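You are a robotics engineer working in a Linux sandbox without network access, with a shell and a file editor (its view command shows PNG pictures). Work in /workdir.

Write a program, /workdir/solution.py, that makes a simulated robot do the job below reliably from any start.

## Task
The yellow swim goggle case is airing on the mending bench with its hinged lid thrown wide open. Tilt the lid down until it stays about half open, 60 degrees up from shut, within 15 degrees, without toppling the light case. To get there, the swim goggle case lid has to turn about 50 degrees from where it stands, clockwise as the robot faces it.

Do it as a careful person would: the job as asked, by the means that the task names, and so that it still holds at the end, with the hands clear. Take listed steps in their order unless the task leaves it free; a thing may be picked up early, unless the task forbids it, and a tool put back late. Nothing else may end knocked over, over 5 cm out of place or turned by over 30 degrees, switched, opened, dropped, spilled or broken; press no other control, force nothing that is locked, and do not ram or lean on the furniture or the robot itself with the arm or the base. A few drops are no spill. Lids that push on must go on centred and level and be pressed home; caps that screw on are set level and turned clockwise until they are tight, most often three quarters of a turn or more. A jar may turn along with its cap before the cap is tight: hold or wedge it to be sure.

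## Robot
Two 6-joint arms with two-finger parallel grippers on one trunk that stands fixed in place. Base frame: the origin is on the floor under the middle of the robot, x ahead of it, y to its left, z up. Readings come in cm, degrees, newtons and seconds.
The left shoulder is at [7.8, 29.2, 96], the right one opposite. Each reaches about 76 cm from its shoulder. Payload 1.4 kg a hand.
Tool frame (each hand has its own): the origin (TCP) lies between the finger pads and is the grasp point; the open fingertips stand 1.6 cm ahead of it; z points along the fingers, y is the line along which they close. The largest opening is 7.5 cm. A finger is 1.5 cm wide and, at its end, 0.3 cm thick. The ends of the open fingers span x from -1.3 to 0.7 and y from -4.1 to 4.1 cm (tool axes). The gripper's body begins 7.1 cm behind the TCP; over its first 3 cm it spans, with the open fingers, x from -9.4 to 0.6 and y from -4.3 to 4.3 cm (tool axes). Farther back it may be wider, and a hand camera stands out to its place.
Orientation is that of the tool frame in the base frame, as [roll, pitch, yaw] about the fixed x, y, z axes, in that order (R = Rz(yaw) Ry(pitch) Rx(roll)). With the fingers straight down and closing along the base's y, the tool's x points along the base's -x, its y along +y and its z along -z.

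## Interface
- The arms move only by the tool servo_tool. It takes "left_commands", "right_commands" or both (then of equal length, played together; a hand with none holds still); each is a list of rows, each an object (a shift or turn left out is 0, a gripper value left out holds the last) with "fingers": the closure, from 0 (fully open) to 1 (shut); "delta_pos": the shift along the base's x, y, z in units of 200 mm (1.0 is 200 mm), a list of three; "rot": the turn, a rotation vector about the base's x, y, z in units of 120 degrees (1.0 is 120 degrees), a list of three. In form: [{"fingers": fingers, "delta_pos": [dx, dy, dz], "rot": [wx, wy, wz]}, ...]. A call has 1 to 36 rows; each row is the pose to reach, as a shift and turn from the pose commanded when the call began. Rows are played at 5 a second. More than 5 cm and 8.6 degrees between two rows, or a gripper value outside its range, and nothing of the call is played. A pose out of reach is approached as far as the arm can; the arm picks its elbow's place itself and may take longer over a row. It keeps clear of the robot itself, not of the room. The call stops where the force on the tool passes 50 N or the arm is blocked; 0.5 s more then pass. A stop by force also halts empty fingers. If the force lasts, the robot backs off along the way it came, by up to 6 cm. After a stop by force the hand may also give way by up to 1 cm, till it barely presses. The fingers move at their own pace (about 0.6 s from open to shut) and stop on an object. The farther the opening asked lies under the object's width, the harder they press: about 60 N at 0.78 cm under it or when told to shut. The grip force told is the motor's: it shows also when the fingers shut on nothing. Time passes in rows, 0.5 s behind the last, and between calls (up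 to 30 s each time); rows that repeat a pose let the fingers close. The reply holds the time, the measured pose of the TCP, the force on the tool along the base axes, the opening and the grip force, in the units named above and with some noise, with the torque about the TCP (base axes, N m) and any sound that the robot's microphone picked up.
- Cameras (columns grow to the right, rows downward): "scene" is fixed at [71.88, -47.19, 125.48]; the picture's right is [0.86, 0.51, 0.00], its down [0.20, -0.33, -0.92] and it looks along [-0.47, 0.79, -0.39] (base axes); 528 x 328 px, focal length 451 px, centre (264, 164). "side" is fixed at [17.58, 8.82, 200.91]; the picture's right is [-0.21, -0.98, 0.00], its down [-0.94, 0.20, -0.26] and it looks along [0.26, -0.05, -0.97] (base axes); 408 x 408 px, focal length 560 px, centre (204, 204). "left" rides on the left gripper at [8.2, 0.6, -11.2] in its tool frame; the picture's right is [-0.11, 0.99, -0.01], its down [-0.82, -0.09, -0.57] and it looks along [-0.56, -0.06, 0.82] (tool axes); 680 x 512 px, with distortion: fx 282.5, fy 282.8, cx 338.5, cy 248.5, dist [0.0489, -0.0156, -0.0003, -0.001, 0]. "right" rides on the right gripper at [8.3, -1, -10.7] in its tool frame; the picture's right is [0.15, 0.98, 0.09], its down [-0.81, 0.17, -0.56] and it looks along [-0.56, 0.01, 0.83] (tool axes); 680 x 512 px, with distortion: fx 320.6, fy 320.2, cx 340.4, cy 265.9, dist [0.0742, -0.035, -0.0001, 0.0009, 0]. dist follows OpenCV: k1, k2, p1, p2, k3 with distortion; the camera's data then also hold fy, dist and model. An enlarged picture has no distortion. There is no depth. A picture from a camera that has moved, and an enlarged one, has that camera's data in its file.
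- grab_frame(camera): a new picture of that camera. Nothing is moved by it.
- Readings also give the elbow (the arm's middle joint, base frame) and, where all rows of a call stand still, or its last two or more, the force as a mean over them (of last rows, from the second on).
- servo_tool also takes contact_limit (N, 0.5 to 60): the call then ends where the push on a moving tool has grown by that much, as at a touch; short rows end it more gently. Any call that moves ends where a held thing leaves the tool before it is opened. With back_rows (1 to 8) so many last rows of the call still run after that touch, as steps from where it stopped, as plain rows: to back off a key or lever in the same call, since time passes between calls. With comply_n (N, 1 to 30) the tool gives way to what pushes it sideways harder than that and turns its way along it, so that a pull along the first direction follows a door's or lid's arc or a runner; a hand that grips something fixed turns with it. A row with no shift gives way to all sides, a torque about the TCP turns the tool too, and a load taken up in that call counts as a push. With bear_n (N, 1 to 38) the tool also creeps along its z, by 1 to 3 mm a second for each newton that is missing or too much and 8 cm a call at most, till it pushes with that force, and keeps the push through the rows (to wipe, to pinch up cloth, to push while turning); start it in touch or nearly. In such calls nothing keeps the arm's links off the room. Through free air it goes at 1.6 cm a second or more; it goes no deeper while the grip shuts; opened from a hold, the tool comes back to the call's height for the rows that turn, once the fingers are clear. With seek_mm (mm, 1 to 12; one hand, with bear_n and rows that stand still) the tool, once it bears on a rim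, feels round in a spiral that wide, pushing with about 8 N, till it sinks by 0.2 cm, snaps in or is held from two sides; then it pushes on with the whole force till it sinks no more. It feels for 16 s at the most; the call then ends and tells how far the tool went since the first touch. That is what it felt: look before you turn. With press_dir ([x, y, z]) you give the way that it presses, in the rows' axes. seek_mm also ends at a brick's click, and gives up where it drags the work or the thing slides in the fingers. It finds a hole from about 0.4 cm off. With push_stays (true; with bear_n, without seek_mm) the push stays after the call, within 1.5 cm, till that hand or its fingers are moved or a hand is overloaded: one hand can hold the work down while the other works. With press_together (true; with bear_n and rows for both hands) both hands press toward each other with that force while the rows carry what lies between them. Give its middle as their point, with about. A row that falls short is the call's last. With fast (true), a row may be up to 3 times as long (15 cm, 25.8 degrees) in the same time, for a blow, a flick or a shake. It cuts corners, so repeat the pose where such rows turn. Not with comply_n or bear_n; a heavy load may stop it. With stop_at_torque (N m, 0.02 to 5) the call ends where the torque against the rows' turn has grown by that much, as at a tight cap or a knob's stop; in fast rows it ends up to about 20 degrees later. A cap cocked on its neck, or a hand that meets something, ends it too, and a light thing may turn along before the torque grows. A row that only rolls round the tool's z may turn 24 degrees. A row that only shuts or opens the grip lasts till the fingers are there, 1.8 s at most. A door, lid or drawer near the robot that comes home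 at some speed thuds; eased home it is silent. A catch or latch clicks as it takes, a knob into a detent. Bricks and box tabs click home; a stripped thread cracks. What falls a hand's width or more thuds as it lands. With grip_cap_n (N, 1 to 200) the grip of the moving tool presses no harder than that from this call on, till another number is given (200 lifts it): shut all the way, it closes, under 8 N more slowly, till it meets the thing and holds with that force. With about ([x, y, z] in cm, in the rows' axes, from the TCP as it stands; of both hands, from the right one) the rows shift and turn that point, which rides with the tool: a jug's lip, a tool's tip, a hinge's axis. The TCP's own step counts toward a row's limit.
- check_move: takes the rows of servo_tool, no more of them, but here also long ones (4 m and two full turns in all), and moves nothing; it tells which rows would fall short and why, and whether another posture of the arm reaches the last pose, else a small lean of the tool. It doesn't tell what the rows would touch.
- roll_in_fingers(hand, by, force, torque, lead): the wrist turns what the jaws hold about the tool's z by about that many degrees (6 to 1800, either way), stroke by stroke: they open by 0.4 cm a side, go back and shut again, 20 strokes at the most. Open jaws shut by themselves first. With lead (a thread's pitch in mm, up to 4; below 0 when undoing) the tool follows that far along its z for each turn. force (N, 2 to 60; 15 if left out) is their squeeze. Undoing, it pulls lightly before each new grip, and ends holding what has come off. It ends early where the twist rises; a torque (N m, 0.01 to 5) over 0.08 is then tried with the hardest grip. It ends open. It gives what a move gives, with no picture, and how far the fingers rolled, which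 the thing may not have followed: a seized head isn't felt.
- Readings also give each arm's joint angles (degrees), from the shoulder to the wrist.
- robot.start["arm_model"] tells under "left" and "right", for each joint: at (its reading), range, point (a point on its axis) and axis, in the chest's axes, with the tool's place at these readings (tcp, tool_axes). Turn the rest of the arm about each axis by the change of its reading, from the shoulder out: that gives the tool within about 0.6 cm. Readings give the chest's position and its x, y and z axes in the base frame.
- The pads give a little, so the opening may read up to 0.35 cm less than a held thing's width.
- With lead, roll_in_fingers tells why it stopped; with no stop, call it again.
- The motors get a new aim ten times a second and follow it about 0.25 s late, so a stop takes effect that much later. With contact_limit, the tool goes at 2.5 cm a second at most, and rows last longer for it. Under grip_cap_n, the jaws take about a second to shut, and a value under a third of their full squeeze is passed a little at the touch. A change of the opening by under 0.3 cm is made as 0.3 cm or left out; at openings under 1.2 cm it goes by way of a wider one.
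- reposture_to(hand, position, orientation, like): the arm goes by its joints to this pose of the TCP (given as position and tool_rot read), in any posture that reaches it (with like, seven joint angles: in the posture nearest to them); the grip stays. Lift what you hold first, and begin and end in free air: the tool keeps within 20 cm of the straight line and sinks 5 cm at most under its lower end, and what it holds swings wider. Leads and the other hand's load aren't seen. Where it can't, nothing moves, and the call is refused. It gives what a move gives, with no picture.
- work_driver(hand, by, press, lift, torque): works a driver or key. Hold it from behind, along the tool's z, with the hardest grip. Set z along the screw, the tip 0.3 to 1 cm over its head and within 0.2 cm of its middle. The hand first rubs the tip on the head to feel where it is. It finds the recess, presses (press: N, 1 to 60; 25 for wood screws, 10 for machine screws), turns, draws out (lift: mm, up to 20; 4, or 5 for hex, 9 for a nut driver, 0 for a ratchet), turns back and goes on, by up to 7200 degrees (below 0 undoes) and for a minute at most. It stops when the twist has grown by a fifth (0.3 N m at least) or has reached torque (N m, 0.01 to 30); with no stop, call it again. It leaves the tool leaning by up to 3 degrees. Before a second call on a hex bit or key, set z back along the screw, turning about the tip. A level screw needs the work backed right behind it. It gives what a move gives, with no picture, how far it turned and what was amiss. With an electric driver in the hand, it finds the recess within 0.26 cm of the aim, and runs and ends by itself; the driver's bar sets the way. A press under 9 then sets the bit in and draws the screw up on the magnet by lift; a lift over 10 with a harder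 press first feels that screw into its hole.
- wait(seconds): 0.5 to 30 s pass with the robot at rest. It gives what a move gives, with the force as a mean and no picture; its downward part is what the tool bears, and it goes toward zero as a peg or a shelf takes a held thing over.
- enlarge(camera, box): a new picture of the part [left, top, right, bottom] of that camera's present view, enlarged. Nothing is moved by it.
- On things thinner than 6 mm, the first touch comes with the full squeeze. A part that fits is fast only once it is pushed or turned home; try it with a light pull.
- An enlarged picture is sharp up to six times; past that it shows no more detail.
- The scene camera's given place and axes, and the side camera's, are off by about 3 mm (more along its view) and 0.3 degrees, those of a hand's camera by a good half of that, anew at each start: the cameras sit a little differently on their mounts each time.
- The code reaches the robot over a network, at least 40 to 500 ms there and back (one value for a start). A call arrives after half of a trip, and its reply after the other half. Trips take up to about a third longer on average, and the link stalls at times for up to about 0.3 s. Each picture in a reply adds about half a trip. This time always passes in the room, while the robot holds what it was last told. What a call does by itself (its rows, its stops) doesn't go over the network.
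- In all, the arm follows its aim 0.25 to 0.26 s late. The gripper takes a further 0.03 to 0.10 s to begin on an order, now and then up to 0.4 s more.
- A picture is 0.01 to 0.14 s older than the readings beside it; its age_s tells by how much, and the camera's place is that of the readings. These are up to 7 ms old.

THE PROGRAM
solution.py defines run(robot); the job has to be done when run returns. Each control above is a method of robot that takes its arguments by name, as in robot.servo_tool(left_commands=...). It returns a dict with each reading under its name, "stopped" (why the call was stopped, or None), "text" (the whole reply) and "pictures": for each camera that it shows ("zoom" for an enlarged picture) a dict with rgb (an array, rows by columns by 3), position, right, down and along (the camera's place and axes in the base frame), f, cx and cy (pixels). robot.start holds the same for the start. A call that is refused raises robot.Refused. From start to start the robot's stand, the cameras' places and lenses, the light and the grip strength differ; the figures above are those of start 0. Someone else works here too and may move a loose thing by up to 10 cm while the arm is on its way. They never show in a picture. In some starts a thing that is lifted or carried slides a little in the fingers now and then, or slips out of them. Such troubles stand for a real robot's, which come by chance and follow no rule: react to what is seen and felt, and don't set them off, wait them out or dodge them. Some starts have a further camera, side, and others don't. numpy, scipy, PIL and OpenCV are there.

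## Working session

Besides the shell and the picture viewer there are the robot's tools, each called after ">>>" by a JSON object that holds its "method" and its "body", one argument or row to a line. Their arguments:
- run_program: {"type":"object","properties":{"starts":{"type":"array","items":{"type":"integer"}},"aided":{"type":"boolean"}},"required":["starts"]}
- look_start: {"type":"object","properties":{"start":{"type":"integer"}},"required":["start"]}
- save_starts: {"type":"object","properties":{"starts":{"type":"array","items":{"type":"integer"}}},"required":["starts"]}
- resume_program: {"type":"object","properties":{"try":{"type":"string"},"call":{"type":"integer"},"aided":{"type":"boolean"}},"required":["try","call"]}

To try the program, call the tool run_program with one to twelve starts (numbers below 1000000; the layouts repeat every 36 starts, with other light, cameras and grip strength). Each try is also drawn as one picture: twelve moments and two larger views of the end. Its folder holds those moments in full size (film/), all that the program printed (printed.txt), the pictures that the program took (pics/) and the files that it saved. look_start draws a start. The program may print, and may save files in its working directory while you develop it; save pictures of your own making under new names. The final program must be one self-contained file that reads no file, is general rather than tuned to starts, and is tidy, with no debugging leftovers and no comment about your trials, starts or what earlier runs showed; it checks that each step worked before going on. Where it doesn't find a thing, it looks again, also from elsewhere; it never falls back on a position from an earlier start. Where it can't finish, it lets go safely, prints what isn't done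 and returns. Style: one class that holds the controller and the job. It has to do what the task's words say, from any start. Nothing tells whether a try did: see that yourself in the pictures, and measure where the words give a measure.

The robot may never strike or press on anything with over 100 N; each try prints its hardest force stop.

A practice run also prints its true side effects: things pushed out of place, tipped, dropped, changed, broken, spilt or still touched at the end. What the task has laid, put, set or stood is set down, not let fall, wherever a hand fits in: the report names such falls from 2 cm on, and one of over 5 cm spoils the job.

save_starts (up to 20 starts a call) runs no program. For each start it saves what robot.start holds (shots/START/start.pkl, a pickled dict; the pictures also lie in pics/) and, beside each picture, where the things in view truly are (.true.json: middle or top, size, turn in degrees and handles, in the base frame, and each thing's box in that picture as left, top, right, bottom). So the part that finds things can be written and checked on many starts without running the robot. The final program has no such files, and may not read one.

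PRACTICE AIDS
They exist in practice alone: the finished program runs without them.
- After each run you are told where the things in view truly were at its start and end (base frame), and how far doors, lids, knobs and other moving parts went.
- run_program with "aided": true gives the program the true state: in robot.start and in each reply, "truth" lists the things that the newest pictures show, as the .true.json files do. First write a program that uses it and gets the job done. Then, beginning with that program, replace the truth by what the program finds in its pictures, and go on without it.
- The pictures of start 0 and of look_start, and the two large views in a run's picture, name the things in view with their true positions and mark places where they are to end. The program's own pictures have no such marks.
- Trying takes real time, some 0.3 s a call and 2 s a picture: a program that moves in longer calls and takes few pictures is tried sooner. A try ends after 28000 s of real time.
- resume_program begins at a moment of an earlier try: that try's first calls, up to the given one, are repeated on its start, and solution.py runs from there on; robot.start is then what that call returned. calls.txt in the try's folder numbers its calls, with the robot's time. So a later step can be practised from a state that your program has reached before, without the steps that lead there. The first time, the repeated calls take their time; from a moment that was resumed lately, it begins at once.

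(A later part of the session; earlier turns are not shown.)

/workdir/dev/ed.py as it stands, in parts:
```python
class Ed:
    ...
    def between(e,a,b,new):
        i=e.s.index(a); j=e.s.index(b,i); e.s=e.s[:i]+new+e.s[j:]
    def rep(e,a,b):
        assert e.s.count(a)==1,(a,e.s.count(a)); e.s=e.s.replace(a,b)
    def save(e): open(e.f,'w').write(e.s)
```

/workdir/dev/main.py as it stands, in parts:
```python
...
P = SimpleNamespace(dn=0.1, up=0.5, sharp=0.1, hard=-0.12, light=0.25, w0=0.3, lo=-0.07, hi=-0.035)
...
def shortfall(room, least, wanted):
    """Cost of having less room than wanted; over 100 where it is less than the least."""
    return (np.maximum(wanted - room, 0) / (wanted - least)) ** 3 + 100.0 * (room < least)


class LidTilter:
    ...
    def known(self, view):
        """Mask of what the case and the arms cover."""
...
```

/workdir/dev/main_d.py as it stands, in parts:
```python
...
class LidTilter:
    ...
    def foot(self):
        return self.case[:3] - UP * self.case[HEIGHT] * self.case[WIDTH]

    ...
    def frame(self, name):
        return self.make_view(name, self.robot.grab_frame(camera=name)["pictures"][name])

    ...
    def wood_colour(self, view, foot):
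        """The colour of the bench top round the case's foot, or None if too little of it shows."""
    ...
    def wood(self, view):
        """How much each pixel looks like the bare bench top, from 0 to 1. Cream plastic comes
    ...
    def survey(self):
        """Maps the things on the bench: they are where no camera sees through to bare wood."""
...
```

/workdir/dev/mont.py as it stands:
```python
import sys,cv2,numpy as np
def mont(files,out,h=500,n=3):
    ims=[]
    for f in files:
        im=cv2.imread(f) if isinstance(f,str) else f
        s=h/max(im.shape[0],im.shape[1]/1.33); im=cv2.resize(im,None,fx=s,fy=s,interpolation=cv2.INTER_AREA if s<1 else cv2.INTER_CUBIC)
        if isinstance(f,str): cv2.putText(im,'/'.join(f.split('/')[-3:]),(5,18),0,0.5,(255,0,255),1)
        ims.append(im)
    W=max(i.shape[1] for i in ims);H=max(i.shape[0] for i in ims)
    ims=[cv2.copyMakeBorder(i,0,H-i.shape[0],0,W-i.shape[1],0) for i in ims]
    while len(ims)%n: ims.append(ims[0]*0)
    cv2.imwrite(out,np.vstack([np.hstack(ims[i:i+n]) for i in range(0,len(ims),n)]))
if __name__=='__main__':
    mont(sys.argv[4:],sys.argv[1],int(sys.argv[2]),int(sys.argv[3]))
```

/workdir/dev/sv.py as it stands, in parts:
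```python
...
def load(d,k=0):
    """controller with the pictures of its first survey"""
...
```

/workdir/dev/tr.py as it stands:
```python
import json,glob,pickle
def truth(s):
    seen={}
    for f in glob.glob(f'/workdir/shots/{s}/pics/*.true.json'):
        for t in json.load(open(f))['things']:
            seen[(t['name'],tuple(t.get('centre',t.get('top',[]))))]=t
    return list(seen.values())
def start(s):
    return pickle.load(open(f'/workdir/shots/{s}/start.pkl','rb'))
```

```bash
cd /workdir && sed -n 420,881p dev/main.py
```

```text
            shift, angle = (0.6, 3.0) if view.name in HANDS else (0.3, 0.25)
            spreads.append(np.repeat([shift, np.radians(angle)], 3) * (1 if view.name in loose else 0.3))
        stiffness = np.concatenate(spreads) ** -2.0
        prior = np.concatenate([guess] + [view.bias for view in views])
        case, size = guess.copy(), len(guess)
        for view in views:
            if recentre and view.name in HANDS and view.name in loose:
                self.centre_on(view, case)
        for scale in np.maximum(1.5 * 0.75 ** np.arange(18), 0.06):
            parts = self.case_parts(case)
            points = np.vstack(parts)
            slopes = np.stack([np.vstack(self.case_parts(case + 1e-4 * e)) - points
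                               for e in np.eye(size)], -1) / 1e-4
            matrix = np.diag(stiffness)
            pull = (prior - np.concatenate([case] + [view.bias for view in views])) * stiffness
            for k, view in enumerate(views):
                view.miss, a, b, share, normal = self.match(view, parts)
                lever = points[a] + share[:, None] * (points[b] - points[a]) - view.pivot - view.bias[:3]
                slope = slopes[a] + share[:, None, None] * (slopes[b] - slopes[a])
                jac = np.c_[-np.einsum("pi,pik->pk", normal, slope), normal, np.cross(lever, normal)]
                weight = 0.1 / (scale ** 2 + view.miss ** 2) / (1 + (view.miss / (6 * scale)) ** 2)
                weight[view.miss < -0.2] *= 0.4  # glare and things in front make edges inside
                index = np.r_[:size, size + 6 * k:size + 6 * k + 6]
                matrix[np.ix_(index, index)] += jac.T @ (jac * weight[:, None])
                pull[index] -= jac.T @ (weight * view.miss)
            step = np.linalg.solve(matrix, pull)
            case += step[:size]
            case[WIDTH:] = np.clip(case[WIDTH:], *np.outer([0.6, 1.5], USUAL_SHAPE))
            for view, change in zip(views, step[size:].reshape(-1, 6)):
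                view.bias += change
        miss = np.concatenate([view.miss for view in views])
        agreement = np.average(np.exp(-(miss / 0.15) ** 2), weights=np.where(miss < -0.3, 0.5, 1))
        return SimpleNamespace(case=case, views=views, agreement=agreement)

    def adopt(self, fits):
        """Takes over the best fit if it explains the outlines."""
        best = max(fits, key=lambda fit: fit.agreement)
        if best.agreement < 0.5:
            return False
        self.case = best.case
        self.bias.update({view.name: view.bias for view in best.views})
        return True

    def yellow_spots(self, view):
        """Directions and angular sizes of the largest yellow patches."""
        mask = cv2.morphologyEx(self.yellow(view).astype(np.uint8), cv2.MORPH_CLOSE, np.ones((5, 5)))
        boxes = sorted(cv2.connectedComponentsWithStats(mask)[2][1:], key=lambda box: -box[4])
        return [(self.ray(view, box[:2] + box[2:4] / 2), box[2:4].max() / view.f)
                for box in boxes[:6] if box[4] > 40]

    def candidates(self):
        """Places where several cameras see yellow of the right size, the likeliest first.
        Each comes with the point at which each of these cameras sees it."""
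        views = [self.frame(name) for name in self.cameras]
        spots = [(view.name, view.eye, *spot) for view in views for spot in self.yellow_spots(view)]
        found = []
        for pair in itertools.combinations(spots, 2):
            if pair[0][0] == pair[1][0] or abs(pair[0][2] @ pair[1][2]) > 0.98:
                continue
            across = [(np.eye(3) - np.outer(ray, ray)) * (0.1 if name in HANDS else 1)
                      for name, _, ray, _ in pair]
            point = np.linalg.solve(sum(across), sum(m @ spot[1] for m, spot in zip(across, pair)))
            if not (25 < point[0] < 95 and abs(point[1]) < 55 and 55 < point[2] < 125):
                continue
            votes, aims = {}, {}
            for name, eye, ray, size in spots:
                distance = np.linalg.norm(point - eye)
                aim = eye + distance * ray
                off = np.linalg.norm(aim - point) / (8 if name in HANDS else 4)
                vote = np.exp(-off ** 2 - (np.log(size * distance / 11) / 0.6) ** 2)
                if vote > votes.get(name, 0.05):
                    votes[name], aims[name] = vote, aim
            if len(votes) > 1:
                found.append((sum(votes.values()), point, aims))
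        distinct = []
        for _, point, aims in sorted(found, key=lambda entry: -entry[0]):
            if all(np.linalg.norm(point - other) > 8 for other, _ in distinct):
                distinct.append((point, aims))
        return distinct[:3]

    def find_case(self):
        """Finds the case from raised postures, from further ones if need be."""
        for posture in (OUTER_LOOK, INNER_LOOK, WIDE_LOOK):
            self.swing({hand: [posture] for hand in HANDS})
            self.bias = {name: np.zeros(6) for name in self.cameras}
            for point, aims in self.candidates():
                views = list(filter(None, (self.close_up(name, aim, 10) for name, aim in aims.items())))
                for view in views:
                    self.balance(view, aims[view.name] - 4 * UP)
                views = [view for view in views if self.trace(view, aims[view.name], 6)]
                spread = [8, 8, 8, 90, 40, 0.6, 0.06, 0.04, 0.03]
                guesses = [np.r_[point, front, lid, USUAL_SHAPE]
                           for front in range(-75, 76, 30) for lid in (105, 65)]
                if len(views) > 1 and self.adopt(
                        [self.fit(views, guess, spread, self.cameras, True) for guess in guesses]):
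                    return
        raise RuntimeError("the case was not found")

    def track(self, moved=(), lid=None):
        """Measures case, lid and hands anew; moved names hands that have come a long way,
        lid is the angle to expect."""
        middle = self.case[:3] + UP - self.case_frame(self.case)[1][:, 0]
        views = [self.close_up(name, middle, 12 if name in moved else 9.5) for name in self.cameras]
        views = [view for view in views if view and self.trace(view, middle, 7)]
        spread = [1.5, 1.5, 0.1, 15, 30, 0.02, 0.005, 0.005, 0.005]
        guesses = [self.case] if lid is None else [self.case, np.r_[self.case[:LID], lid, self.case[WIDTH:]]]
        if len(views) < 2 or not self.adopt([self.fit(views, guess, spread, moved, recentre)
                                             for guess in guesses for recentre in {False, bool(moved)}]):
            raise RuntimeError("the case is no longer where it was")

    # ------------------------------------------------------ other things near it

    @staticmethod
    def tint(rgb):
        """Red over green, green over blue, and brightness, as logarithms."""
        return np.log(rgb + 6) @ np.array([[1, 0, 0], [-1, 1, 1], [0, -1, 0]])

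    def wood(self, view):
        """How much each pixel looks like the bare bench top, from 0 to 1. Cream plastic comes
        close to it, so the wood's colour is followed as the light changes across the picture."""
        usual = self.wood_colour(view, self.foot())
        if usual is None:
            return None
        tint = self.tint(cv2.GaussianBlur(view.rgb.astype(float), (0, 0), 1.0)) - self.tint(usual)
        u, v = np.indices(tint.shape[:2]) / view.size.max() - 0.5
        terms = np.dstack([np.ones_like(u), u, v, u * u, u * v, v * v])
        spots = self.foot() + np.mgrid[-20:16, -40:41, 0:1].reshape(3, -1).T
        samples, inside = self.sample(view, np.dstack([tint, terms]), spots)
        values, rows, trend = samples[inside, :3], samples[inside, 3:], np.zeros((6, 3))
        for _ in range(8):
            off = values - rows @ trend
            weighted = rows.T / (1 + ((off @ [1, 1, 0.4] - 0.01) / 0.04) ** 2 + (off[:, 2] / 0.15) ** 2) ** 2
            trend = np.linalg.solve(weighted @ rows + 0.3 * np.eye(6), weighted @ values)
        red, green, light = (tint - terms @ trend).transpose(2, 0, 1)
        colour = red + green + np.where(light < 0, P.dn, P.up) * light
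        sharp = cv2.morphologyEx(light, cv2.MORPH_GRADIENT, np.ones((3, 3))) > P.sharp
        fits = (abs(red - 0.45 * green) < 0.06) & (colour > P.hard) & (colour < 0.25) & (light > -0.6) & (light < P.light)
        return ndimage.median_filter(fits * np.where(sharp, P.w0, np.interp(colour, [P.lo, P.hi], [P.w0, 1])), 3)

    def known(self, view):
        """Mask of what the case and the arms cover."""
        mask = np.zeros(view.rgb.shape[:2], np.uint8)
        for part in self.case_parts(self.case):
            cv2.fillConvexPoly(mask, cv2.convexHull(self.project(view, part)[0].astype(np.int32)), 1)
        for hand in HANDS:
            centres, radii = self.spheres(hand, self.joints(hand))
            own = SimpleNamespace(**{**vars(view), "bias": np.zeros(6)}) if view.name == hand else view
            for pixel, depth, radius in zip(*self.project(own, centres[0]), radii):
                if depth > radius + 2:
                    radius += 0.3 if view.name == hand else 1.5
                    cv2.circle(mask, tuple(int(v) for v in pixel), int(radius * view.f / depth), 1, -1)
        return mask > 0

    def sight(self, name, points):
        """A camera's place, how clearly it sees bare wood behind each point, and which points
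        it sees at all; None if it makes out no wood."""
        view = self.close_up(name, self.foot(), 26) if name in HANDS else self.frame(name)
        wood = view and self.wood(view)
        if wood is None:
            return None
        eye = self.view_pose(view)[0]
        margin = 1 + 2 * round(0.6 * view.f / np.linalg.norm(self.foot() - eye))
        wood = ndimage.uniform_filter(wood, margin) * ndimage.minimum_filter(wood > 0, margin)
        on_wood, inside = self.sample(view, wood, points)
        covered = self.sample(view, ndimage.maximum_filter(self.known(view), 2 * margin), points)[0]
        return eye, on_wood * inside, inside & ((on_wood > 0.5) | ~covered)

    def sights(self, points):
        """The sights of all cameras. With none overhead, the hands also look from the middle."""
        found = []
        if "side" not in self.cameras:
            home = {hand: [self.joints(hand)] for hand in HANDS}
            self.swing({hand: [INNER_LOOK] for hand in HANDS})
            if self.guarded(lambda: self.track(moved=HANDS)):
                found = [self.sight(hand, points) for hand in HANDS]
            self.swing(home)
            self.track(moved=HANDS)
        found += [self.sight(name, points) for name in self.cameras]
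        if not any(found):
            raise RuntimeError("the bench top was not made out")
        return [sight for sight in found if sight]

    def survey(self):
        """Maps the things on the bench: they are where no camera sees through to bare wood."""
        foot = self.foot()
        origin = np.array([15.0, -55.0, foot[2]])
        grid = origin + np.moveaxis(np.indices((int(foot[0]) + 2, 111, 30)), 0, -1)
        xs, ys = grid[:, 0, 0, 0], grid[0, :, 0, 1]
        eyes, bare, seen = zip(*self.sights(grid))
        ground, seen_count = np.array(bare)[..., 0], sum(seen)[..., 0]
        top = ndimage.binary_opening((ground > 0).sum(0) > 0.6 * seen_count, np.ones((3, 3)))
        near = top.any(0) & (abs(ys - foot[1]) < 20)
        if near.sum() < 8:
            raise RuntimeError("the bench's edge was not made out")
        slope, edge = siegelslopes(xs[top.argmax(0)][near], ys[near])
        evidence = np.full(grid.shape[:3], 0.05)
        for eye, on_wood, inside in zip(eyes, bare, seen):
            behind = eye + (grid - eye) * (eye[2] - foot[2]) / np.maximum(eye[2] - grid[..., 2:], 0.1)
            inward = behind[..., 0] - edge - slope * behind[..., 1]
            wood_due = inside & (inward > 1) & (inward < 38) & (abs(behind[..., 1]) < 55)
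            evidence += (1 - on_wood) * wood_due - 1.7 * on_wood
        total = np.cumsum(np.clip(evidence, -1.5, 2), -1)
        heights = np.where(total.max(-1) > 3, total.argmax(-1) + 1, 0)
        heights[(xs[:, None] < edge + slope * ys + 1.5) | ((ground > 0.7).sum(0) >= np.maximum(seen_count, 2))] = 0
        corners = (np.vstack(self.case_parts(self.case)) - origin)[:, 1::-1].round().astype(np.int32)
        under_case = cv2.fillConvexPoly(np.zeros(heights.shape, np.uint8), cv2.convexHull(corners), 1)
        heights[ndimage.binary_dilation(under_case, iterations=2)] = 0
        solid = np.arange(45) < ndimage.grey_opening(heights, (2, 2))[..., None]
        self.free = origin, ndimage.distance_transform_edt(~solid) if solid.any() else np.full(solid.shape, 99.0)

    # ------------------------------------------------------------------ planning

    def room_cost(self, centres, radii):
        """Cost of each row of spheres for its nearness to the bench and the things on it."""
        origin, distances = self.free
        room = ndimage.map_coordinates(distances, np.moveaxis(centres - origin, -1, 0), order=1, mode="nearest")
        above = centres[..., 2] - origin[2]
        return 6 * shortfall((room - radii).min(-1), 0.0, 5.5) + 2 * shortfall((above - radii).min(-1), 0.8, 2.8)

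    @staticmethod
    def crowding(first, second):
        """Cost of two arms' spheres for their nearness to each other."""
        between = np.linalg.norm(first[0][..., :, None, :] - second[0][..., None, :, :], axis=-1)
        return shortfall((between - first[1][:, None] - second[1]).min((-1, -2)), 1.5, 5.0)

    def hold_way(self, hand, heading, dip, roll):
        """Rotation and points (over the rim, on it) for laying the fingers across the rim near
        the front corner on the hand's side: across the end wall where they come from the side,
        else across the front wall."""
        side = 1 if hand == "left" else -1
        origin, axes = self.case_frame(self.case)
        front, end = self.case[WIDTH] * np.array([0.5, self.case[LENGTH] / 2])
        if heading >= 50:
            overhang = 1.5 / np.sin(np.radians(heading))
            crossing = [front - 1.4 - overhang * max(np.cos(np.radians(heading)), 0), side * end, 0]
        else:
            overhang = 1.2 / np.cos(np.radians(heading))
            crossing = [front, side * (end - 1.2), 0]
        rot = turn("ZYZ", [self.case[FRONT] - side * heading, 90 + dip, side * roll])
        edge = [0.6, -0.6 * rot[2, 1], 1.4 - overhang / np.cos(np.radians(dip))]
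        place = origin + axes @ crossing - rot @ edge
        return rot, np.array([place + (1.0 + overhang * np.tan(np.radians(dip))) * UP, place])

    def finger_gap(self, place, rot, angle):
        return (self.lid_distance(place + FINGERS[:, :3] @ rot.T, angle) - FINGERS[:, 3]).min()

    def push_point(self, hand, rot, offset, angle):
        """The tool's place when the fingers touch the lid's top, offset toward the other hand."""
        origin, axes = self.lid_frame(self.case, angle)
        spot = self.case[WIDTH] * np.array([0.15, -offset if hand == "left" else offset, self.case[DEPTH]])
        place = origin + axes @ (spot + [0, 0, 2]) - rot @ FINGERS[0, :3]
        for _ in range(3):
            place = place - axes[:, 2] * self.finger_gap(place, rot, angle)
        return place

    def push_way(self, hand, heading, dip, roll, offset):
        """Rotation and points (run-up, first touch, halfway, end) for pushing the lid."""
        side = 1 if hand == "left" else -1
        rot = turn("ZYZ", [self.case[FRONT] - side * heading, 90 + dip, side * roll])
        points = [self.push_point(hand, rot, offset, angle)
                  for angle in np.linspace(self.case[LID], GOAL - 5, 3)]
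        return rot, np.array([points[0] - 1.6 * self.case_frame(self.case)[1][:, 0]] + points)

    def options(self, hand, way, settings):
        """The reachable ones of a hand's settings, with their spheres and their costs."""
        rots, points = (np.array(column) for column in zip(*(way(hand, *setting) for setting in settings)))
        count = points.shape[1]
        q, reached = self.inverse(hand, points.reshape(-1, 3), np.repeat(rots, count, 0))
        centres, radii = self.spheres(hand, q)
        costs = self.room_cost(centres, radii) + shortfall(q[:, 2], 20, 45)
        return [SimpleNamespace(hand=hand, setting=setting, posture=q[k * count], cost=costs[rows].max(),
                                spheres=(centres[rows], radii))
                for k, setting in enumerate(settings)
                if reached[rows := slice(k * count, (k + 1) * count)].all()]

    def hold_options(self, hand):
        settings = itertools.product(range(20, 111, 10), (8, 14, 20, 26, 32, 38, 45), range(-105, 46, 15))
        options = self.options(hand, self.hold_way, list(settings))
        for option in options:
            centres, radii = option.spheres
            room = (self.arc_distance(centres) - radii).min()
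            awkward = (np.array(option.setting) - [80, 27, -45]) / [50, 20, 100]
            option.cost += 4 * shortfall(room, -0.2, 1.5) + (awkward ** 2).sum()
        return options

    def push_options(self, hand):
        settings = itertools.product(range(-60, 61, 15), (10, 20, 30), (-50, 0, 50), (0.0, 0.2, 0.4))
        options = self.options(hand, self.push_way, list(settings))
        for option in options:
            centres, radii = option.spheres
            room = (self.lid_distance(centres[1], self.case[LID]) - radii)[len(FINGERS):].min()
            awkward = (np.array(option.setting) - [0, 20, 0, 0.4]) / [60, 30, 120, 0.4]
            option.cost += shortfall(room, 0.5, 2.0) + (awkward ** 2).sum()
        return options

    def way_cost(self, hand, corners, parked, least):
        """Cost of going through postures, past the things, the case and the parked other arm.
        The case is to be no nearer than least."""
        shares = 1 - np.linspace(1, 0, 15)[1:, None] ** 1.7
        centres, radii = self.spheres(hand, np.vstack([a + shares * (b - a) for a, b in zip(corners, corners[1:])]))
        off_case = (np.minimum(self.arc_distance(centres), self.body_distance(centres)) - radii).min(-1)
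        costs = (self.room_cost(centres, radii) + self.crowding((centres, radii), parked)
                 + 3 * shortfall(off_case, least, 5.0) + 2 * np.maximum(2.5 - off_case, 0) ** 2)
        return costs.max() + 3 * costs.mean() + np.linalg.norm(np.diff(centres[:, 0], axis=0), axis=1).sum() / 100

    def shifted(self, hand, posture, shifts):
        """The reachable postures with the tool shifted outward, leftward and upward."""
        place, rot = (value[0] for value in self.forward(hand, posture)[:2])
        outward = unit((place - self.arms[hand].points[0]) * [1, 1, 0])
        places = place + shifts @ [outward, np.cross(UP, outward), UP]
        postures, reached = self.inverse(hand, places, np.tile(rot, (len(places), 1, 1)))
        return list(postures[reached])

    def route(self, option, parked):
        """Postures that lead to a waiting place near an option's first point; None if no way is clear."""
        hand, goal, start = option.hand, option.posture, self.joints(option.hand)
        leans = (-1, -0.4, 0, 0.4, 1)
        near = np.array([(3 + 3 * rise) * unit(np.array([outward, leftward, rise]))
                         for outward, leftward, rise in itertools.product(leans, leans, (0.4, 1.2))])
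        far = np.array(list(itertools.product((0, -5, -10, -16, -24), (-12, -6, 0, 6, 12), (2, 7, 14, 22))))
        waits = self.shifted(hand, goal, near)
        costs = [self.way_cost(hand, [goal, wait], parked, -0.3) for wait in waits]
        if min(costs, default=100) >= 100:
            return None
        wait = waits[np.argmin(costs)]
        routes = [[start, first, via, wait] for via in self.shifted(hand, wait, far) + [(start + wait) / 2]
                  for first in ((start + via) / 2, np.r_[via[0], start[1:4], via[4:]])]
        costs = [self.way_cost(hand, corners, parked, 0.8) for corners in routes]
        return routes[np.argmin(costs)] if min(costs) < 100 else None

    def plan(self):
        """The best pair of a holding and a pushing hand, each with its route; no holder where
        none fits in."""
        pairs, singles = [], []
        for holder, pusher in itertools.permutations(HANDS):
            holds = sorted(self.hold_options(holder), key=lambda option: option.cost)[:60]
            pushes = sorted(self.push_options(pusher), key=lambda option: option.cost)[:120]
            if not pushes:
                continue
            singles += [(push.cost, None, push) for push in pushes[:2]]
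            swept = np.array([push.spheres[0] for push in pushes]), pushes[0].spheres[1]
            for hold in holds:
                crowding = self.crowding((hold.spheres[0][-1], hold.spheres[1]), swept).max(1)
                costs = hold.cost + crowding + [push.cost for push in pushes]
                pairs.append((costs.min(), hold, pushes[costs.argmin()]))
        resting = {hand: self.spheres(other, self.joints(other)) for hand, other in itertools.permutations(HANDS)}
        for choices in (pairs, singles):
            for cost, hold, push in sorted(choices, key=lambda choice: choice[0])[:12]:
                if cost >= 100:
                    break
                if hold:
                    hold.route = self.route(hold, resting[hold.hand])
                    if not hold.route:
                        continue
                push.route = self.route(push, (hold.spheres[0][-1], hold.spheres[1]) if hold else resting[push.hand])
                if push.route:
                    return hold, push
        raise RuntimeError("no hand gets to the lid without touching something else")

    # ------------------------------------------------------------------- the job

    def check_place(self, planned):
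        if (np.linalg.norm(self.case[:2] - planned[:2]) > 2.0 or abs(self.case[FRONT] - planned[FRONT]) > 12):
            raise RuntimeError("the case has moved")

    def shoved_far(self):
        """Whether pushing has taken the case as far from its place as may be risked."""
        return np.linalg.norm(self.shoved[:2]) > 3.2 or abs(self.shoved[2]) > 20

    def approach(self, option, planned):
        """Brings a hand to its waiting place, looking at the case on the way."""
        hand = option.hand
        for leg, pace in enumerate((3.0, 3.0, 1.5)):
            self.trail.append((hand, option.route[leg], pace))
            self.swing({hand: [option.route[leg + 1]]}, pace)
            if leg:
                self.track(moved=[hand])
                self.check_place(planned)
        self.trail.append((hand, option.route[-1], 0.6))

    def hold_case(self, option):
        """Rests the fingers on the rim, so that the case is held down on the bench."""
        hand, before = option.hand, self.case
        rot, (over, _) = self.hold_way(hand, *option.setting)
        self.settle(hand, over, rot)
        self.track()
        self.check_place(before)
        rot, (over, rest) = self.hold_way(hand, *option.setting)
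        self.settle(hand, over, rot)
        lifted, resting = self.postures(hand, [over, rest], rot)
        self.trail.append((hand, lifted, 0.5))
        self.swing({hand: [resting]}, pace=0.4, press=HOLD_FORCE)
        if abs(self.pose(hand)[0][2] - rest[2]) > 1.3:
            raise RuntimeError("the fingers did not come to rest on the rim")
        self.track()
        self.check_place(before)

    def touch_angle(self, hand):
        """The angle at which the lid should touch the fingers where they stand."""
        place, rot = self.pose(hand)
        angles = self.case[LID] + np.arange(-25, 25, 0.5)
        return next((angle for angle in angles if self.finger_gap(place, rot, angle) < 0), angles[-1])

    def tilt_lid(self, option):
        """Pushes the lid along its arc in shortening steps, measuring it after each."""
        hand, offset, before = option.hand, option.setting[-1], self.case
        rot, (run_up, *_) = self.push_way(hand, *option.setting)
        self.settle(hand, run_up, rot)
        self.track()
        for _ in range(10):
            self.check_place(before)
            angle, touch = self.case[LID], self.touch_angle(hand)
            if angle < GOAL + 6:
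                return
            if self.shoved_far():
                raise RuntimeError("the case slides along with the lid")
            step = min(angle - GOAL - 2, 4 + 0.4 * (angle - GOAL), 20)
            if angle > before[LID] - 5:  # not yet in touch, so the gap is only an estimate
                touch, step = min(touch, angle + 7), min(step, 13)
            arc = [self.push_point(hand, rot, offset, a) for a in np.linspace(touch, touch - step, 5)]
            self.swing({hand: self.postures(hand, arc[1:], rot)}, pace=0.25)
            last = self.case
            self.track(lid=angle - step)
            self.shoved += (self.case - last)[[X, Y, FRONT]]
        raise RuntimeError("the lid did not follow the fingers")

    def attempt(self):
        self.survey()
        hold, push = self.plan()
        planned = self.case
        if hold:
            self.approach(hold, planned)
            self.hold_case(hold)
        self.approach(push, planned)
        self.tilt_lid(push)

    def guarded(self, step):
        """Runs a step and tells whether it worked."""
        try:
            step()
        except (RuntimeError, self.robot.Refused) as trouble:
            print(f"Trouble: {trouble}.")
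            return False
        return True

    def run(self):
        self.guarded(self.raise_hands)
        for attempts_left in range(4, -1, -1):
            if not self.guarded(self.find_case):
                print("Not done: the lid's angle could not be set and checked.")
                return
            if self.case[LID] < GOAL + 0.6 * TOLERANCE or self.shoved_far() or not attempts_left:
                break
            self.guarded(self.attempt)
            while self.trail:
                self.guarded(self.withdraw)
        verdict = "Done" if abs(self.case[LID] - GOAL) <= TOLERANCE else "Not done"
        print(f"{verdict}: the lid stands {self.case[LID]:.0f} degrees open; {GOAL:.0f} were asked for.")


def run(robot):
    LidTilter(robot).run()
```

```bash
cd /workdir && cat dev/debug.py && cat dev/sv4.py && cat dev/sv.py && cat dev/scan.py && cat dev/sm.py && cat dev/lg.sh && cat dev/ed.py; ls; ls tries 2>/dev/null | tail -40
```

```text
import pickle, time
np.set_printoptions(precision=2, suppress=True, linewidth=200)
class Dbg(LidTilter):
    n=0
    def log(self,*a):
        print(*a,file=open('log.txt','a'))
    def tru(self):
        T=self.state.get('truth') or []
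        l=[t for t in T if t['name']=='swim goggle case lid']; c=[t for t in T if t['name']=='swim goggle case']
        s=''
        if l: a=l[0]['axis']; s+=f"TRUE lid {l[0]['now']} front {np.degrees(np.arctan2(a[0],-a[1])):.0f} "
        if c: s+=f"{c[0]['centre'][:2]} {c[0]['foot_top_z']} tilt {c[0]['tilt']}"
        return s
    def swing(self,routes,pace=3.0,press=0.0):
        try: super().swing(routes,pace,press)
        finally:
            ex=[l for l in self.state['text'].split('\n') if not l.startswith(('left_','right_','chest','t:')) and 'allow a turn' not in l and 'grip' not in l]
            for h in routes: self.log('  press' if press else '  move',self.state['t'],h,self.pose(h)[0],'miss',self.read_pose(h)[0]-self.forward(h,routes[h][-1])[0][0],'lag',self.lag[h].round(1),ex or '',self.tru())
    def adopt(self,fits):
        ok=super().adopt(fits); b=max(fits,key=lambda f:f.agreement); self.n+=1
        self.log('FIT',self.n,ok,round(b.agreement,2),b.case,{v.name:(len(v.miss),round(float(np.mean(np.exp(-(v.miss/.15)**2))),2)) for v in b.views},self.tru())
        self.log('      bias',[np.r_[v.bias[:3],np.degrees(v.bias[3:])].round(1) for v in b.views if v.name in HANDS])
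        ims=[]
        for v in b.views:
            im=v.rgb[...,::-1].copy()
            for part in self.case_parts(b.case): cv2.polylines(im,[np.round(cv2.convexHull((self.project(v,part)[0]-.5).astype(np.float32))*16).astype(np.int32)],True,(255,0,0),1,cv2.LINE_AA,4)
            for q in v.edge: cv2.circle(im,(int(q[0]),int(q[1])),1,(0,0,255),-1)
            ims.append(cv2.resize(im,(round(im.shape[1]*330/im.shape[0]),330),interpolation=cv2.INTER_AREA))
        cv2.imwrite(f'fit{self.n:02d}.jpg',np.hstack(ims))
        return ok
    def survey(self):
        super().survey()
        d={k:v for k,v in vars(self).items() if k not in('robot',)}
        pickle.dump(d,open(f'survey{self.n:02d}.pkl','wb'))
    def plan(self):
        t=time.process_time(); hold,push=super().plan()
        self.log('PLAN',[(o.hand,o.setting,round(float(o.cost),2),o.posture.round()) for o in (hold,push) if o],round(time.process_time()-t,1))
        return hold,push
    def touch_angle(self,hand):
        a=super().touch_angle(hand); self.log('TOUCH',round(a-self.case[LID],1)); return a
    def guarded(self,step):
        def f():
            try: step()
            except Exception as e: self.log('TROUBLE',repr(e)); raise
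        return super().guarded(f)
    events=[]
    def note(self,name,*a,**k):
        self.events.append(dict(name=name,a=a,k=k,state={q:v for q,v in self.state.items() if q!='pictures'},pics=[]))
    def track(self,*a,**k): self.note('track',*a,**k); super().track(*a,**k)
    def candidates(self): self.note('find'); return super().candidates()
    def sights(self,p): self.note('survey'); return super().sights(p)
class Wrap:
    def __init__(s,r): s.r=r; s.start=r.start; s.Refused=r.Refused; s.n=0
    def __getattr__(s,name):
        def f(**k):
            rep=getattr(s.r,name)(**k); s.n+=1
            if 'camera' in k: Dbg.events[-1]['pics'].append((name,k['camera'],s.n)); Dbg.events[-1].setdefault('truth',[]).extend(rep.get('truth') or [])
            return rep
        return f
def run(robot):
    d=Dbg(Wrap(robot))
    if NOSIDE: d.cameras.pop('side',None)
    try: d.run()
    finally: pickle.dump((robot.start,Dbg.events),open('events.pkl','wb'))
NOSIDE=False
from sv import *
from multiprocessing import Pool
def one(d):
    j=load(d); s=int(d.split('start')[1]); j.survey(); origin,dist=j.free
    T={(t['name'],round(t['centre'][1]/3)):t for t in truth(s%36)+j.state.get('truth',[]) if 'foot_top_z' in t and t['size'][2]>6.5 and abs(t['centre'][1])<36 and t['centre'][0]<j.case[0]+10}
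    out=d.split('/')[-1].replace('start','')+' '
    for t in T.values():
        r=min(t['size'][:2])/2; z0,z1=t['foot_top_z']; a=np.arange(8)*np.pi/4
        P=np.vstack([np.c_[t['centre'][0]+k*r*np.cos(a),t['centre'][1]+k*r*np.sin(a),a*0+z0+h*(z1-z0)] for k,h in((1,.4),(1,.7),(.4,1))])
        out+='%s:%.1f '%(t['name'][:6],ndimage.map_coordinates(dist,(P-origin).T,order=1,mode='nearest').max())
    im=hmimg(j,list(T.values()),d.split('/')[-1])
    try:
        hold,push=j.plan(); out+='| '+' '.join('%.1f'%o.cost if o else 'NONE' for o in (hold,push))
        for o,col in ((hold,(0,255,0)),(push,(255,0,255))):
            if o: drawopt(im,o,col)
    except RuntimeError as e: out+=str(e)
    return out,im
if __name__=='__main__':
    ds=[d for r in sys.argv[1:] for d in sorted(glob.glob(f'../runs/{r}_start*'))]
    R=Pool(2).map(one,ds); print('; '.join(r[0] for r in R)); mont([r[1] for r in R],'m.jpg',220,6)
import sys,glob,pickle,json,re
from main import *
from off import hmimg,drawopt
from mont import mont
from tr import truth
def load(d,k=0):
    """controller with the pictures of its first survey"""
    j=LidTilter.__new__(LidTilter); vars(j).update(pickle.load(open(sorted(glob.glob(d+'/survey*.pkl'))[k],'rb')))
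    fs=sorted(f for f in glob.glob(d+'/pics/*.png') if '/000_' not in f)
    i=[n for n,f in enumerate(fs) if f.endswith('scene.png')][1]
    j.pics={}
    for name,f in zip(j.cameras,fs[i:]):
        p=json.load(open(f[:-3]+'json')); p['rgb']=cv2.imread(f)[...,::-1].copy(); j.pics[name]=p
    j.frame=lambda name:j.make_view(name,j.pics[name]); j.close_up=lambda name,*a:j.frame(name)
    return j
if __name__=='__main__':
    ims=[]
    for d in sys.argv[1:]:
        j=load('../runs/'+d); s=int(d.split('start')[1]); j.survey()
        for n in j.cameras:
            v=j.frame(n); m=j.wood(v); im=v.rgb[...,::-1].copy()
            if m is not None: im=(im*(1-.45*m[...,None])+m[...,None]*[0,110,0]).astype(np.uint8)
            ims.append(im)
        ims.append(hmimg(j,truth(s%36)+j.state.get('truth',[]),d))
    mont(ims,"m.jpg",260,5)
from sv import *
import main,main_c,os
from multiprocessing import Pool
SETS=eval(sys.argv[1])
def things(j,s):
    return {(t['name'],round(t['centre'][1]/3)):t for t in truth(s%36)+j.state.get('truth',[]) if 'foot_top_z' in t and t['size'][2]>6.5 and abs(t['centre'][1])<36 and t['centre'][0]<j.case[0]+10}.values()
def one(d):
    j=load(d); s=int(d.split('start')[1]); base=dict(vars(main.P))
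    f=f'/tmp/plan{s%36}.pkl'
    if not os.path.exists(f):
        k=main_c.LidTilter.__new__(main_c.LidTilter); vars(k).update(vars(j)); pickle.dump(k.plan(),open(f,'wb'))
    hold,push=pickle.load(open(f,'rb')); res=[]
    for st in SETS:
        vars(main.P).update(base); vars(main.P).update(st); j.survey(); origin,dist=j.free; un=0
        D=lambda P:ndimage.map_coordinates(dist,np.moveaxis(P-origin,-1,0),order=1,mode='nearest')
        for t in things(j,s):
            r=min(t['size'][:2])/2; z0,z1=t['foot_top_z']; a=np.arange(8)*np.pi/4
            un=max(un,D(np.vstack([np.c_[t['centre'][0]+k*r*np.cos(a),t['centre'][1]+k*r*np.sin(a),a*0+z0+h*(z1-z0)] for k,h in((1,.4),(1,.7),(.4,1))])).max())
        res.append((un,min((D(o.spheres[0])-o.spheres[1]).min() for o in (hold,push) if o)))
    vars(main.P).update(base)
    return res
if __name__=='__main__':
    ds=[d for r in sys.argv[2:] for d in sorted(glob.glob(f'../runs/{r}_start*')) if glob.glob(d+'/survey*')]
    R=np.array(Pool(2).map(one,ds,1)); N=[d.split('start')[1] for d in ds]
    for k,st in enumerate(SETS):
        print(st,'\n  MISS',' '.join(f'{n}:{u:.1f}' for n,u in zip(N,R[:,k,0]) if u>.8),'\n  TIGHT',' '.join(f'{n}:{u:.1f}' for n,u in zip(N,R[:,k,1]) if u<.5),'mean %.2f'%np.minimum(R[:,k,1],5).mean())
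import sys,re,glob
for d in sorted(glob.glob(f'/workdir/runs/{sys.argv[1]}_start*'),key=lambda s:int(s.split('start')[1])):
    L=open(d+'/log.txt').read().split('\n'); out=[]
    ag=[float(l.split()[3]) for l in L if l.startswith('FIT')]
    last=None
    for l in L:
        if l.startswith('PLAN'): out.append('\n    '+' '.join(f'{a[0]}{b}{c}' for a,b,c in re.findall(r"\('(\w+)', (\(.*?\)), ([\d.]+)",l)).replace(', ',','))
        if l.startswith('  press'): out.append('pressz '+re.search(r'miss \[(.*?)\]',l)[1].split()[2])
        if l.startswith('FIT'):
            m=re.search(r'TRUE lid ([\d.]+)',l); last=f"{float(re.search(r'[[](.*?)[]]',l)[1].split()[4]):.0f}"+(f'/{float(m[1]):.0f}' if m else '')
        if l.startswith('TOUCH'): out.append(f'{last}({l.split()[1]})')
        if l.startswith('TROUBLE'): out.append(l[20:])
    print(d.split('/')[-1],'minagree',min(ag),*out,'end',last)
#!/bin/bash
# usage: lg.sh run_start  -> compact log
grep -v bias /workdir/runs/$1/log.txt | sed -E "s/\{.*\}//; s/ +/ /g; s/TRUE lid/T/; s/\[[0-9.]+, [0-9.]+\] tilt/tilt/; s/array//g" | cut -c1-190
class Ed:
    def __init__(e,f): e.f=f; e.s=open(f).read()
    def between(e,a,b,new):
        i=e.s.index(a); j=e.s.index(b,i); e.s=e.s[:i]+new+e.s[j:]
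    def rep(e,a,b):
        assert e.s.count(a)==1,(a,e.s.count(a)); e.s=e.s.replace(a,b)
    def save(e): open(e.f,'w').write(e.s)
dev
pics
runs
shots
solution.py
start0
```

```bash
cd /workdir/dev && nproc && python3 - <<'E'
from ed import Ed
e=Ed('main.py')
e.rep("""        self.free = origin, ndimage.distance_transform_edt(~solid) if solid.any() else np.full(solid.shape, 99.0)
""","""        solid[-1, 0, 0] = True  # keeps the distances defined on an empty bench
        self.free = origin, ndimage.distance_transform_edt(~solid) - ndimage.distance_transform_edt(solid) + solid
""")
e.rep("shortfall((room - radii).min(-1), 0.0, 5.5)","shortfall((room - radii).min(-1), -1.0, 5.5)")
e.rep("return 6 * shortfall((room","return 10 * shortfall((room")
e.save()
E
ls ../runs | sed 's/_start.*//' | uniq -c | tr '\n' ' '; time OMP_NUM_THREADS=1 python3 -W ignore sv4.py 013 015
```

```text
2
      1 002       4 003       2 004      12 005       1 006       2 007       3 008       3 009       8 010       6 012      12 013      12 015 013_0 fabric:-0.8 | 1.2 0.2; 013_12 white :0.1 | 1.1 0.1; 013_15 night :0.1 bubble:-0.4 | 0.2 0.1; 013_19 allerg:-0.9 | 0.3 0.1; 013_3 | 0.7 0.1; 013_37 body l:0.8 bubble:0.2 | 5.5 7.6; 013_40 white :-0.1 | 5.0 0.1; 013_42 pain r:-1.2 toilet:-0.1 | 1.5 0.1; 013_44 fabric:-0.2 vinega:-0.5 dry sh:-0.1 | 9.1 0.6; 013_5 | 0.6 0.1; 013_73 body l:0.5 bubble:-0.3 | 10.5 3.3; 013_76 white :-0.2 | 6.1 0.2; 015_145 body l:0.1 bubble:-0.5 | 6.7 3.9; 015_181 body l:0.2 bubble:-0.3 | 9.8 2.8; 015_19 allerg:-0.9 | 0.3 0.1; 015_253 body l:-0.1 bubble:-0.6 | 7.3 4.5; 015_289 body l:0.5 bubble:-0.1 | 7.2 4.5; 015_361 body l:0.1 bubble:-0.5 | 11.6 7.7; 015_50 | 0.2 0.1; 015_505 body l:-0.3 bubble:-0.3 | NONE 3.6; 015_649 body l:0.3 bubble:-0.1 | 7.9 7.1; 015_685 body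 l:0.5 bubble:-0.3 | 8.5 4.0; 015_78 pain r:-0.4 toilet:1.1 | 1.8 0.1; 015_80 fabric:5.3 vinega:0.2 dry sh:0.5 | 9.6 0.4
real	0m42.391s
user	1m20.770s
sys	0m0.582s
```

```bash
cd /workdir/dev && OMP_NUM_THREADS=1 python3 -W ignore - <<'E'
from sv import *
ims=[]
for d in ('015_start505','015_start80'):
    j=load('../runs/'+d); s=int(d.split('start')[1]); j.survey()
    for n in j.cameras:
        v=j.frame(n); ims.append(v.rgb[...,::-1].copy()); print(d,n,j.wood_colour(v,j.foot()))
    for n in j.cameras:
        v=j.frame(n); m=j.wood(v); ims.append(np.dstack([m*255]*3).astype(np.uint8))
mont(ims,'m.jpg',300,4)
E
```

```text
015_start505 scene [244.5 202.  141. ]
015_start505 right [254. 243. 184.]
015_start505 left [250.5 210.  157. ]
015_start505 side [236. 179. 162.]
015_start80 scene [176. 158. 123.]
015_start80 right [196. 171. 134.]
015_start80 left [164. 145. 111.]
015_start80 side [214. 191. 136.]
```

View /workdir/dev/m.jpg

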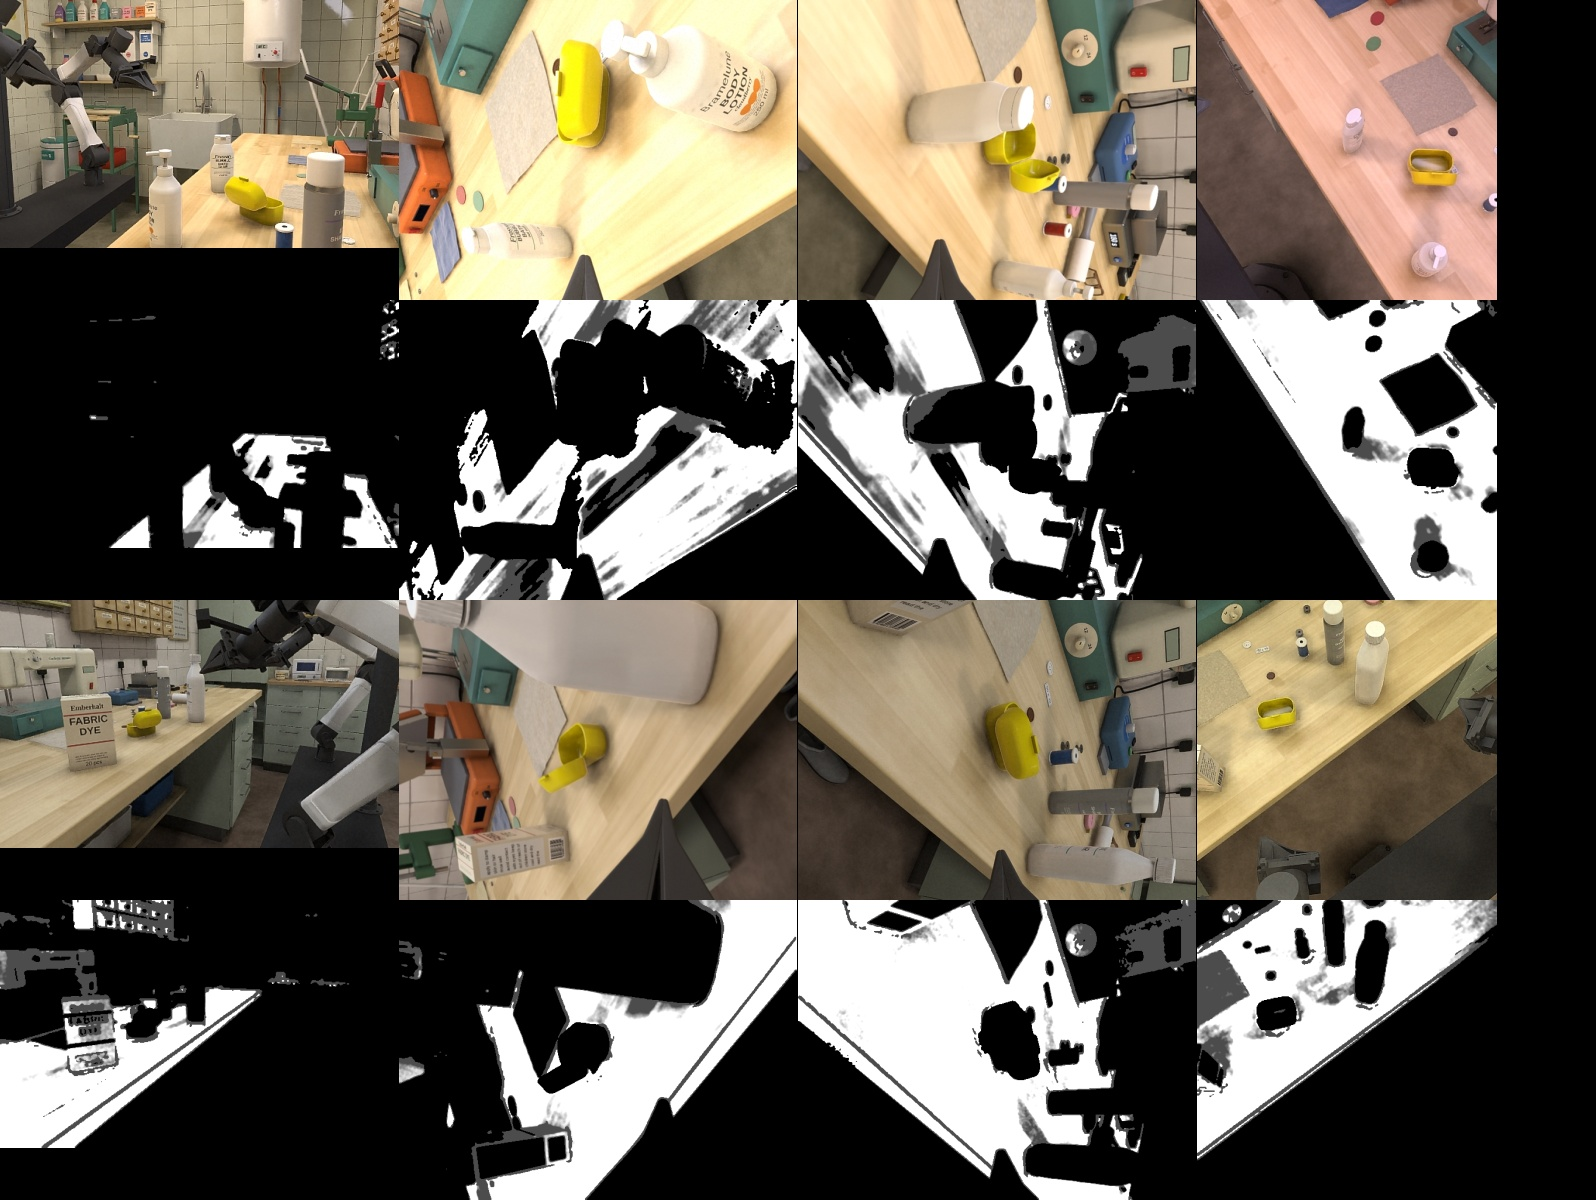

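```bash
cd /workdir/dev && grep -n "P\.\|^P = \|solid\|shortfall((room" main.py; OMP_NUM_THREADS=1 python3 -W ignore - <<'E'
from sv import *
j=load('../runs/015_start505')
for n,pts in (('right',[(.25,.4),(.35,.1),(.5,.1),(.5,.55),(.6,.7),(.75,.2),(.7,.3),(.62,.17),(.3,.78)]),('left',[(.15,.1),(.2,.2),(.38,.58),(.45,.3),(.45,.38),(.56,.35)])):
    v=j.frame(n); im=cv2.GaussianBlur(v.rgb,(0,0),1)
    print(n,[tuple(int(c) for c in im[int(y*im.shape[0]),int(x*im.shape[1])]) for x,y in pts])
E
```

```text
17:P = SimpleNamespace(dn=0.1, up=0.5, sharp=0.1, hard=-0.12, light=0.25, w0=0.3, lo=-0.07, hi=-0.035)
554:        colour = red + green + np.where(light < 0, P.dn, P.up) * light
555:        sharp = cv2.morphologyEx(light, cv2.MORPH_GRADIENT, np.ones((3, 3))) > P.sharp
556:        fits = (abs(red - 0.45 * green) < 0.06) & (colour > P.hard) & (colour < 0.25) & (light > -0.6) & (light < P.light)
557:        return ndimage.median_filter(fits * np.where(sharp, P.w0, np.interp(colour, [P.lo, P.hi], [P.w0, 1])), 3)
627:        solid = np.arange(45) < ndimage.grey_opening(heights, (2, 2))[..., None]
628:        solid[-1, 0, 0] = True  # keeps the distances defined on an empty bench
629:        self.free = origin, ndimage.distance_transform_edt(~solid) - ndimage.distance_transform_edt(solid) + solid
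638:        return 10 * shortfall((room - radii).min(-1), -1.0, 5.5) + 2 * shortfall((above - radii).min(-1), 0.8, 2.8)
right [(247, 227, 202), (255, 254, 200), (255, 255, 209), (254, 249, 187), (255, 248, 178), (253, 253, 239), (254, 255, 236), (240, 224, 197), (188, 172, 147)]
left [(255, 244, 192), (255, 246, 196), (255, 240, 184), (210, 184, 152), (220, 196, 166), (254, 251, 244)]
```

```bash
cd /workdir/dev && python3 - <<'E'
from ed import Ed
e=Ed('main.py')
e.rep("P = SimpleNamespace(dn=0.1, up=0.5, sharp=0.1, hard=-0.12, light=0.25, w0=0.3, lo=-0.07, hi=-0.035)\n","")
e.rep("""        tint = self.tint(cv2.GaussianBlur(view.rgb.astype(float), (0, 0), 1.0)) - self.tint(usual)
""","""        smooth = cv2.GaussianBlur(view.rgb.astype(float), (0, 0), 1.0)
        tint = self.tint(smooth) - self.tint(usual)
""")
e.between("        colour = red + green + np.where(light < 0, P.dn","    def known(self",'''        colour = red + green + np.where(light < 0, 0.1, 0.5) * light
        fits = (abs(red - 0.45 * green) < 0.06) & (colour > -0.12) & (colour < 0.25) & (light > -0.6) & (light < 0.25)
        sharp = cv2.morphologyEx(light, cv2.MORPH_GRADIENT, np.ones((3, 3))) > 0.1
        likeness = fits * np.where(sharp, 0.3, np.interp(colour, [-0.07, -0.035], [0.3, 1]))
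        overexposed = (smooth[..., 0] > 250) & (abs(smooth[..., 2] - 0.76 * smooth[..., 1]) < 22)
        return ndimage.median_filter(np.maximum(likeness, 0.6 * (overexposed & ~sharp)), 3)

''')
e.save()
E
time OMP_NUM_THREADS=1 python3 -W ignore sv4.py 009 010 013 015; awk 'length>120' main.py
```

```text
009_10 roll-o:-0.1 | 1.9 0.1; 009_11 | 0.2 0.2; 009_8 fabric:-0.2 vinega:2.8 dry sh:2.7 | 9.5 0.1; 010_1 body l:0.0 bubble:0.2 | 8.2 8.4; 010_13 insole:-0.9 | 1.1 0.2; 010_14 | 0.3 0.1; 010_16 soften:-0.5 | 0.3 0.1; 010_2 | 0.0 0.1; 010_4 white :-0.3 | 8.3 0.2; 010_7 vinega:0.0 | 0.0 0.2; 010_9 shower:-0.3 | 0.2 0.1; 013_0 fabric:-0.8 | 1.2 0.2; 013_12 white :0.1 | 1.1 0.1; 013_15 night :0.1 bubble:-0.4 | 0.2 0.1; 013_19 allerg:-0.9 | 0.2 0.1; 013_3 | 0.7 0.1; 013_37 body l:0.8 bubble:0.2 | 5.5 7.6; 013_40 white :-0.1 | 3.1 0.2; 013_42 pain r:-1.2 toilet:-0.1 | 1.5 0.1; 013_44 fabric:-0.2 vinega:-0.5 dry sh:-0.1 | 9.1 0.6; 013_5 | 0.6 0.1; 013_73 body l:0.5 bubble:-0.3 | 10.5 3.3; 013_76 white :-0.2 | 6.1 0.2; 015_145 body l:0.1 bubble:-0.5 | 6.7 3.9; 015_181 body l:0.2 bubble:-0.3 | 9.8 2.8; 015_19 allerg:-0.9 | 0.2 0.1; 015_253 body l:-0.1 bubble:-0.6 | 7.3 4.5; 015_289 body l:0.5 bubble:-0.1 | 7.2 4.5; 015_361 body l:0.1 bubble:-0.5 | 11.6 7.7; 015_50 | 0.2 0.1; 015_505 body l:-0.2 bubble:-0.3 | NONE 2.4; 015_649 body l:0.3 bubble:-0.1 | 7.9 7.1; 015_685 body l:0.5 bubble:-0.3 | 8.5 4.0; 015_78 pain r:-0.4 toilet:1.1 | 1.8 0.1; 015_80 fabric:5.3 vinega:0.2 dry sh:0.5 | 9.6 0.4
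real	1m19.249s
user	2m18.985s
sys	0m1.125s
```

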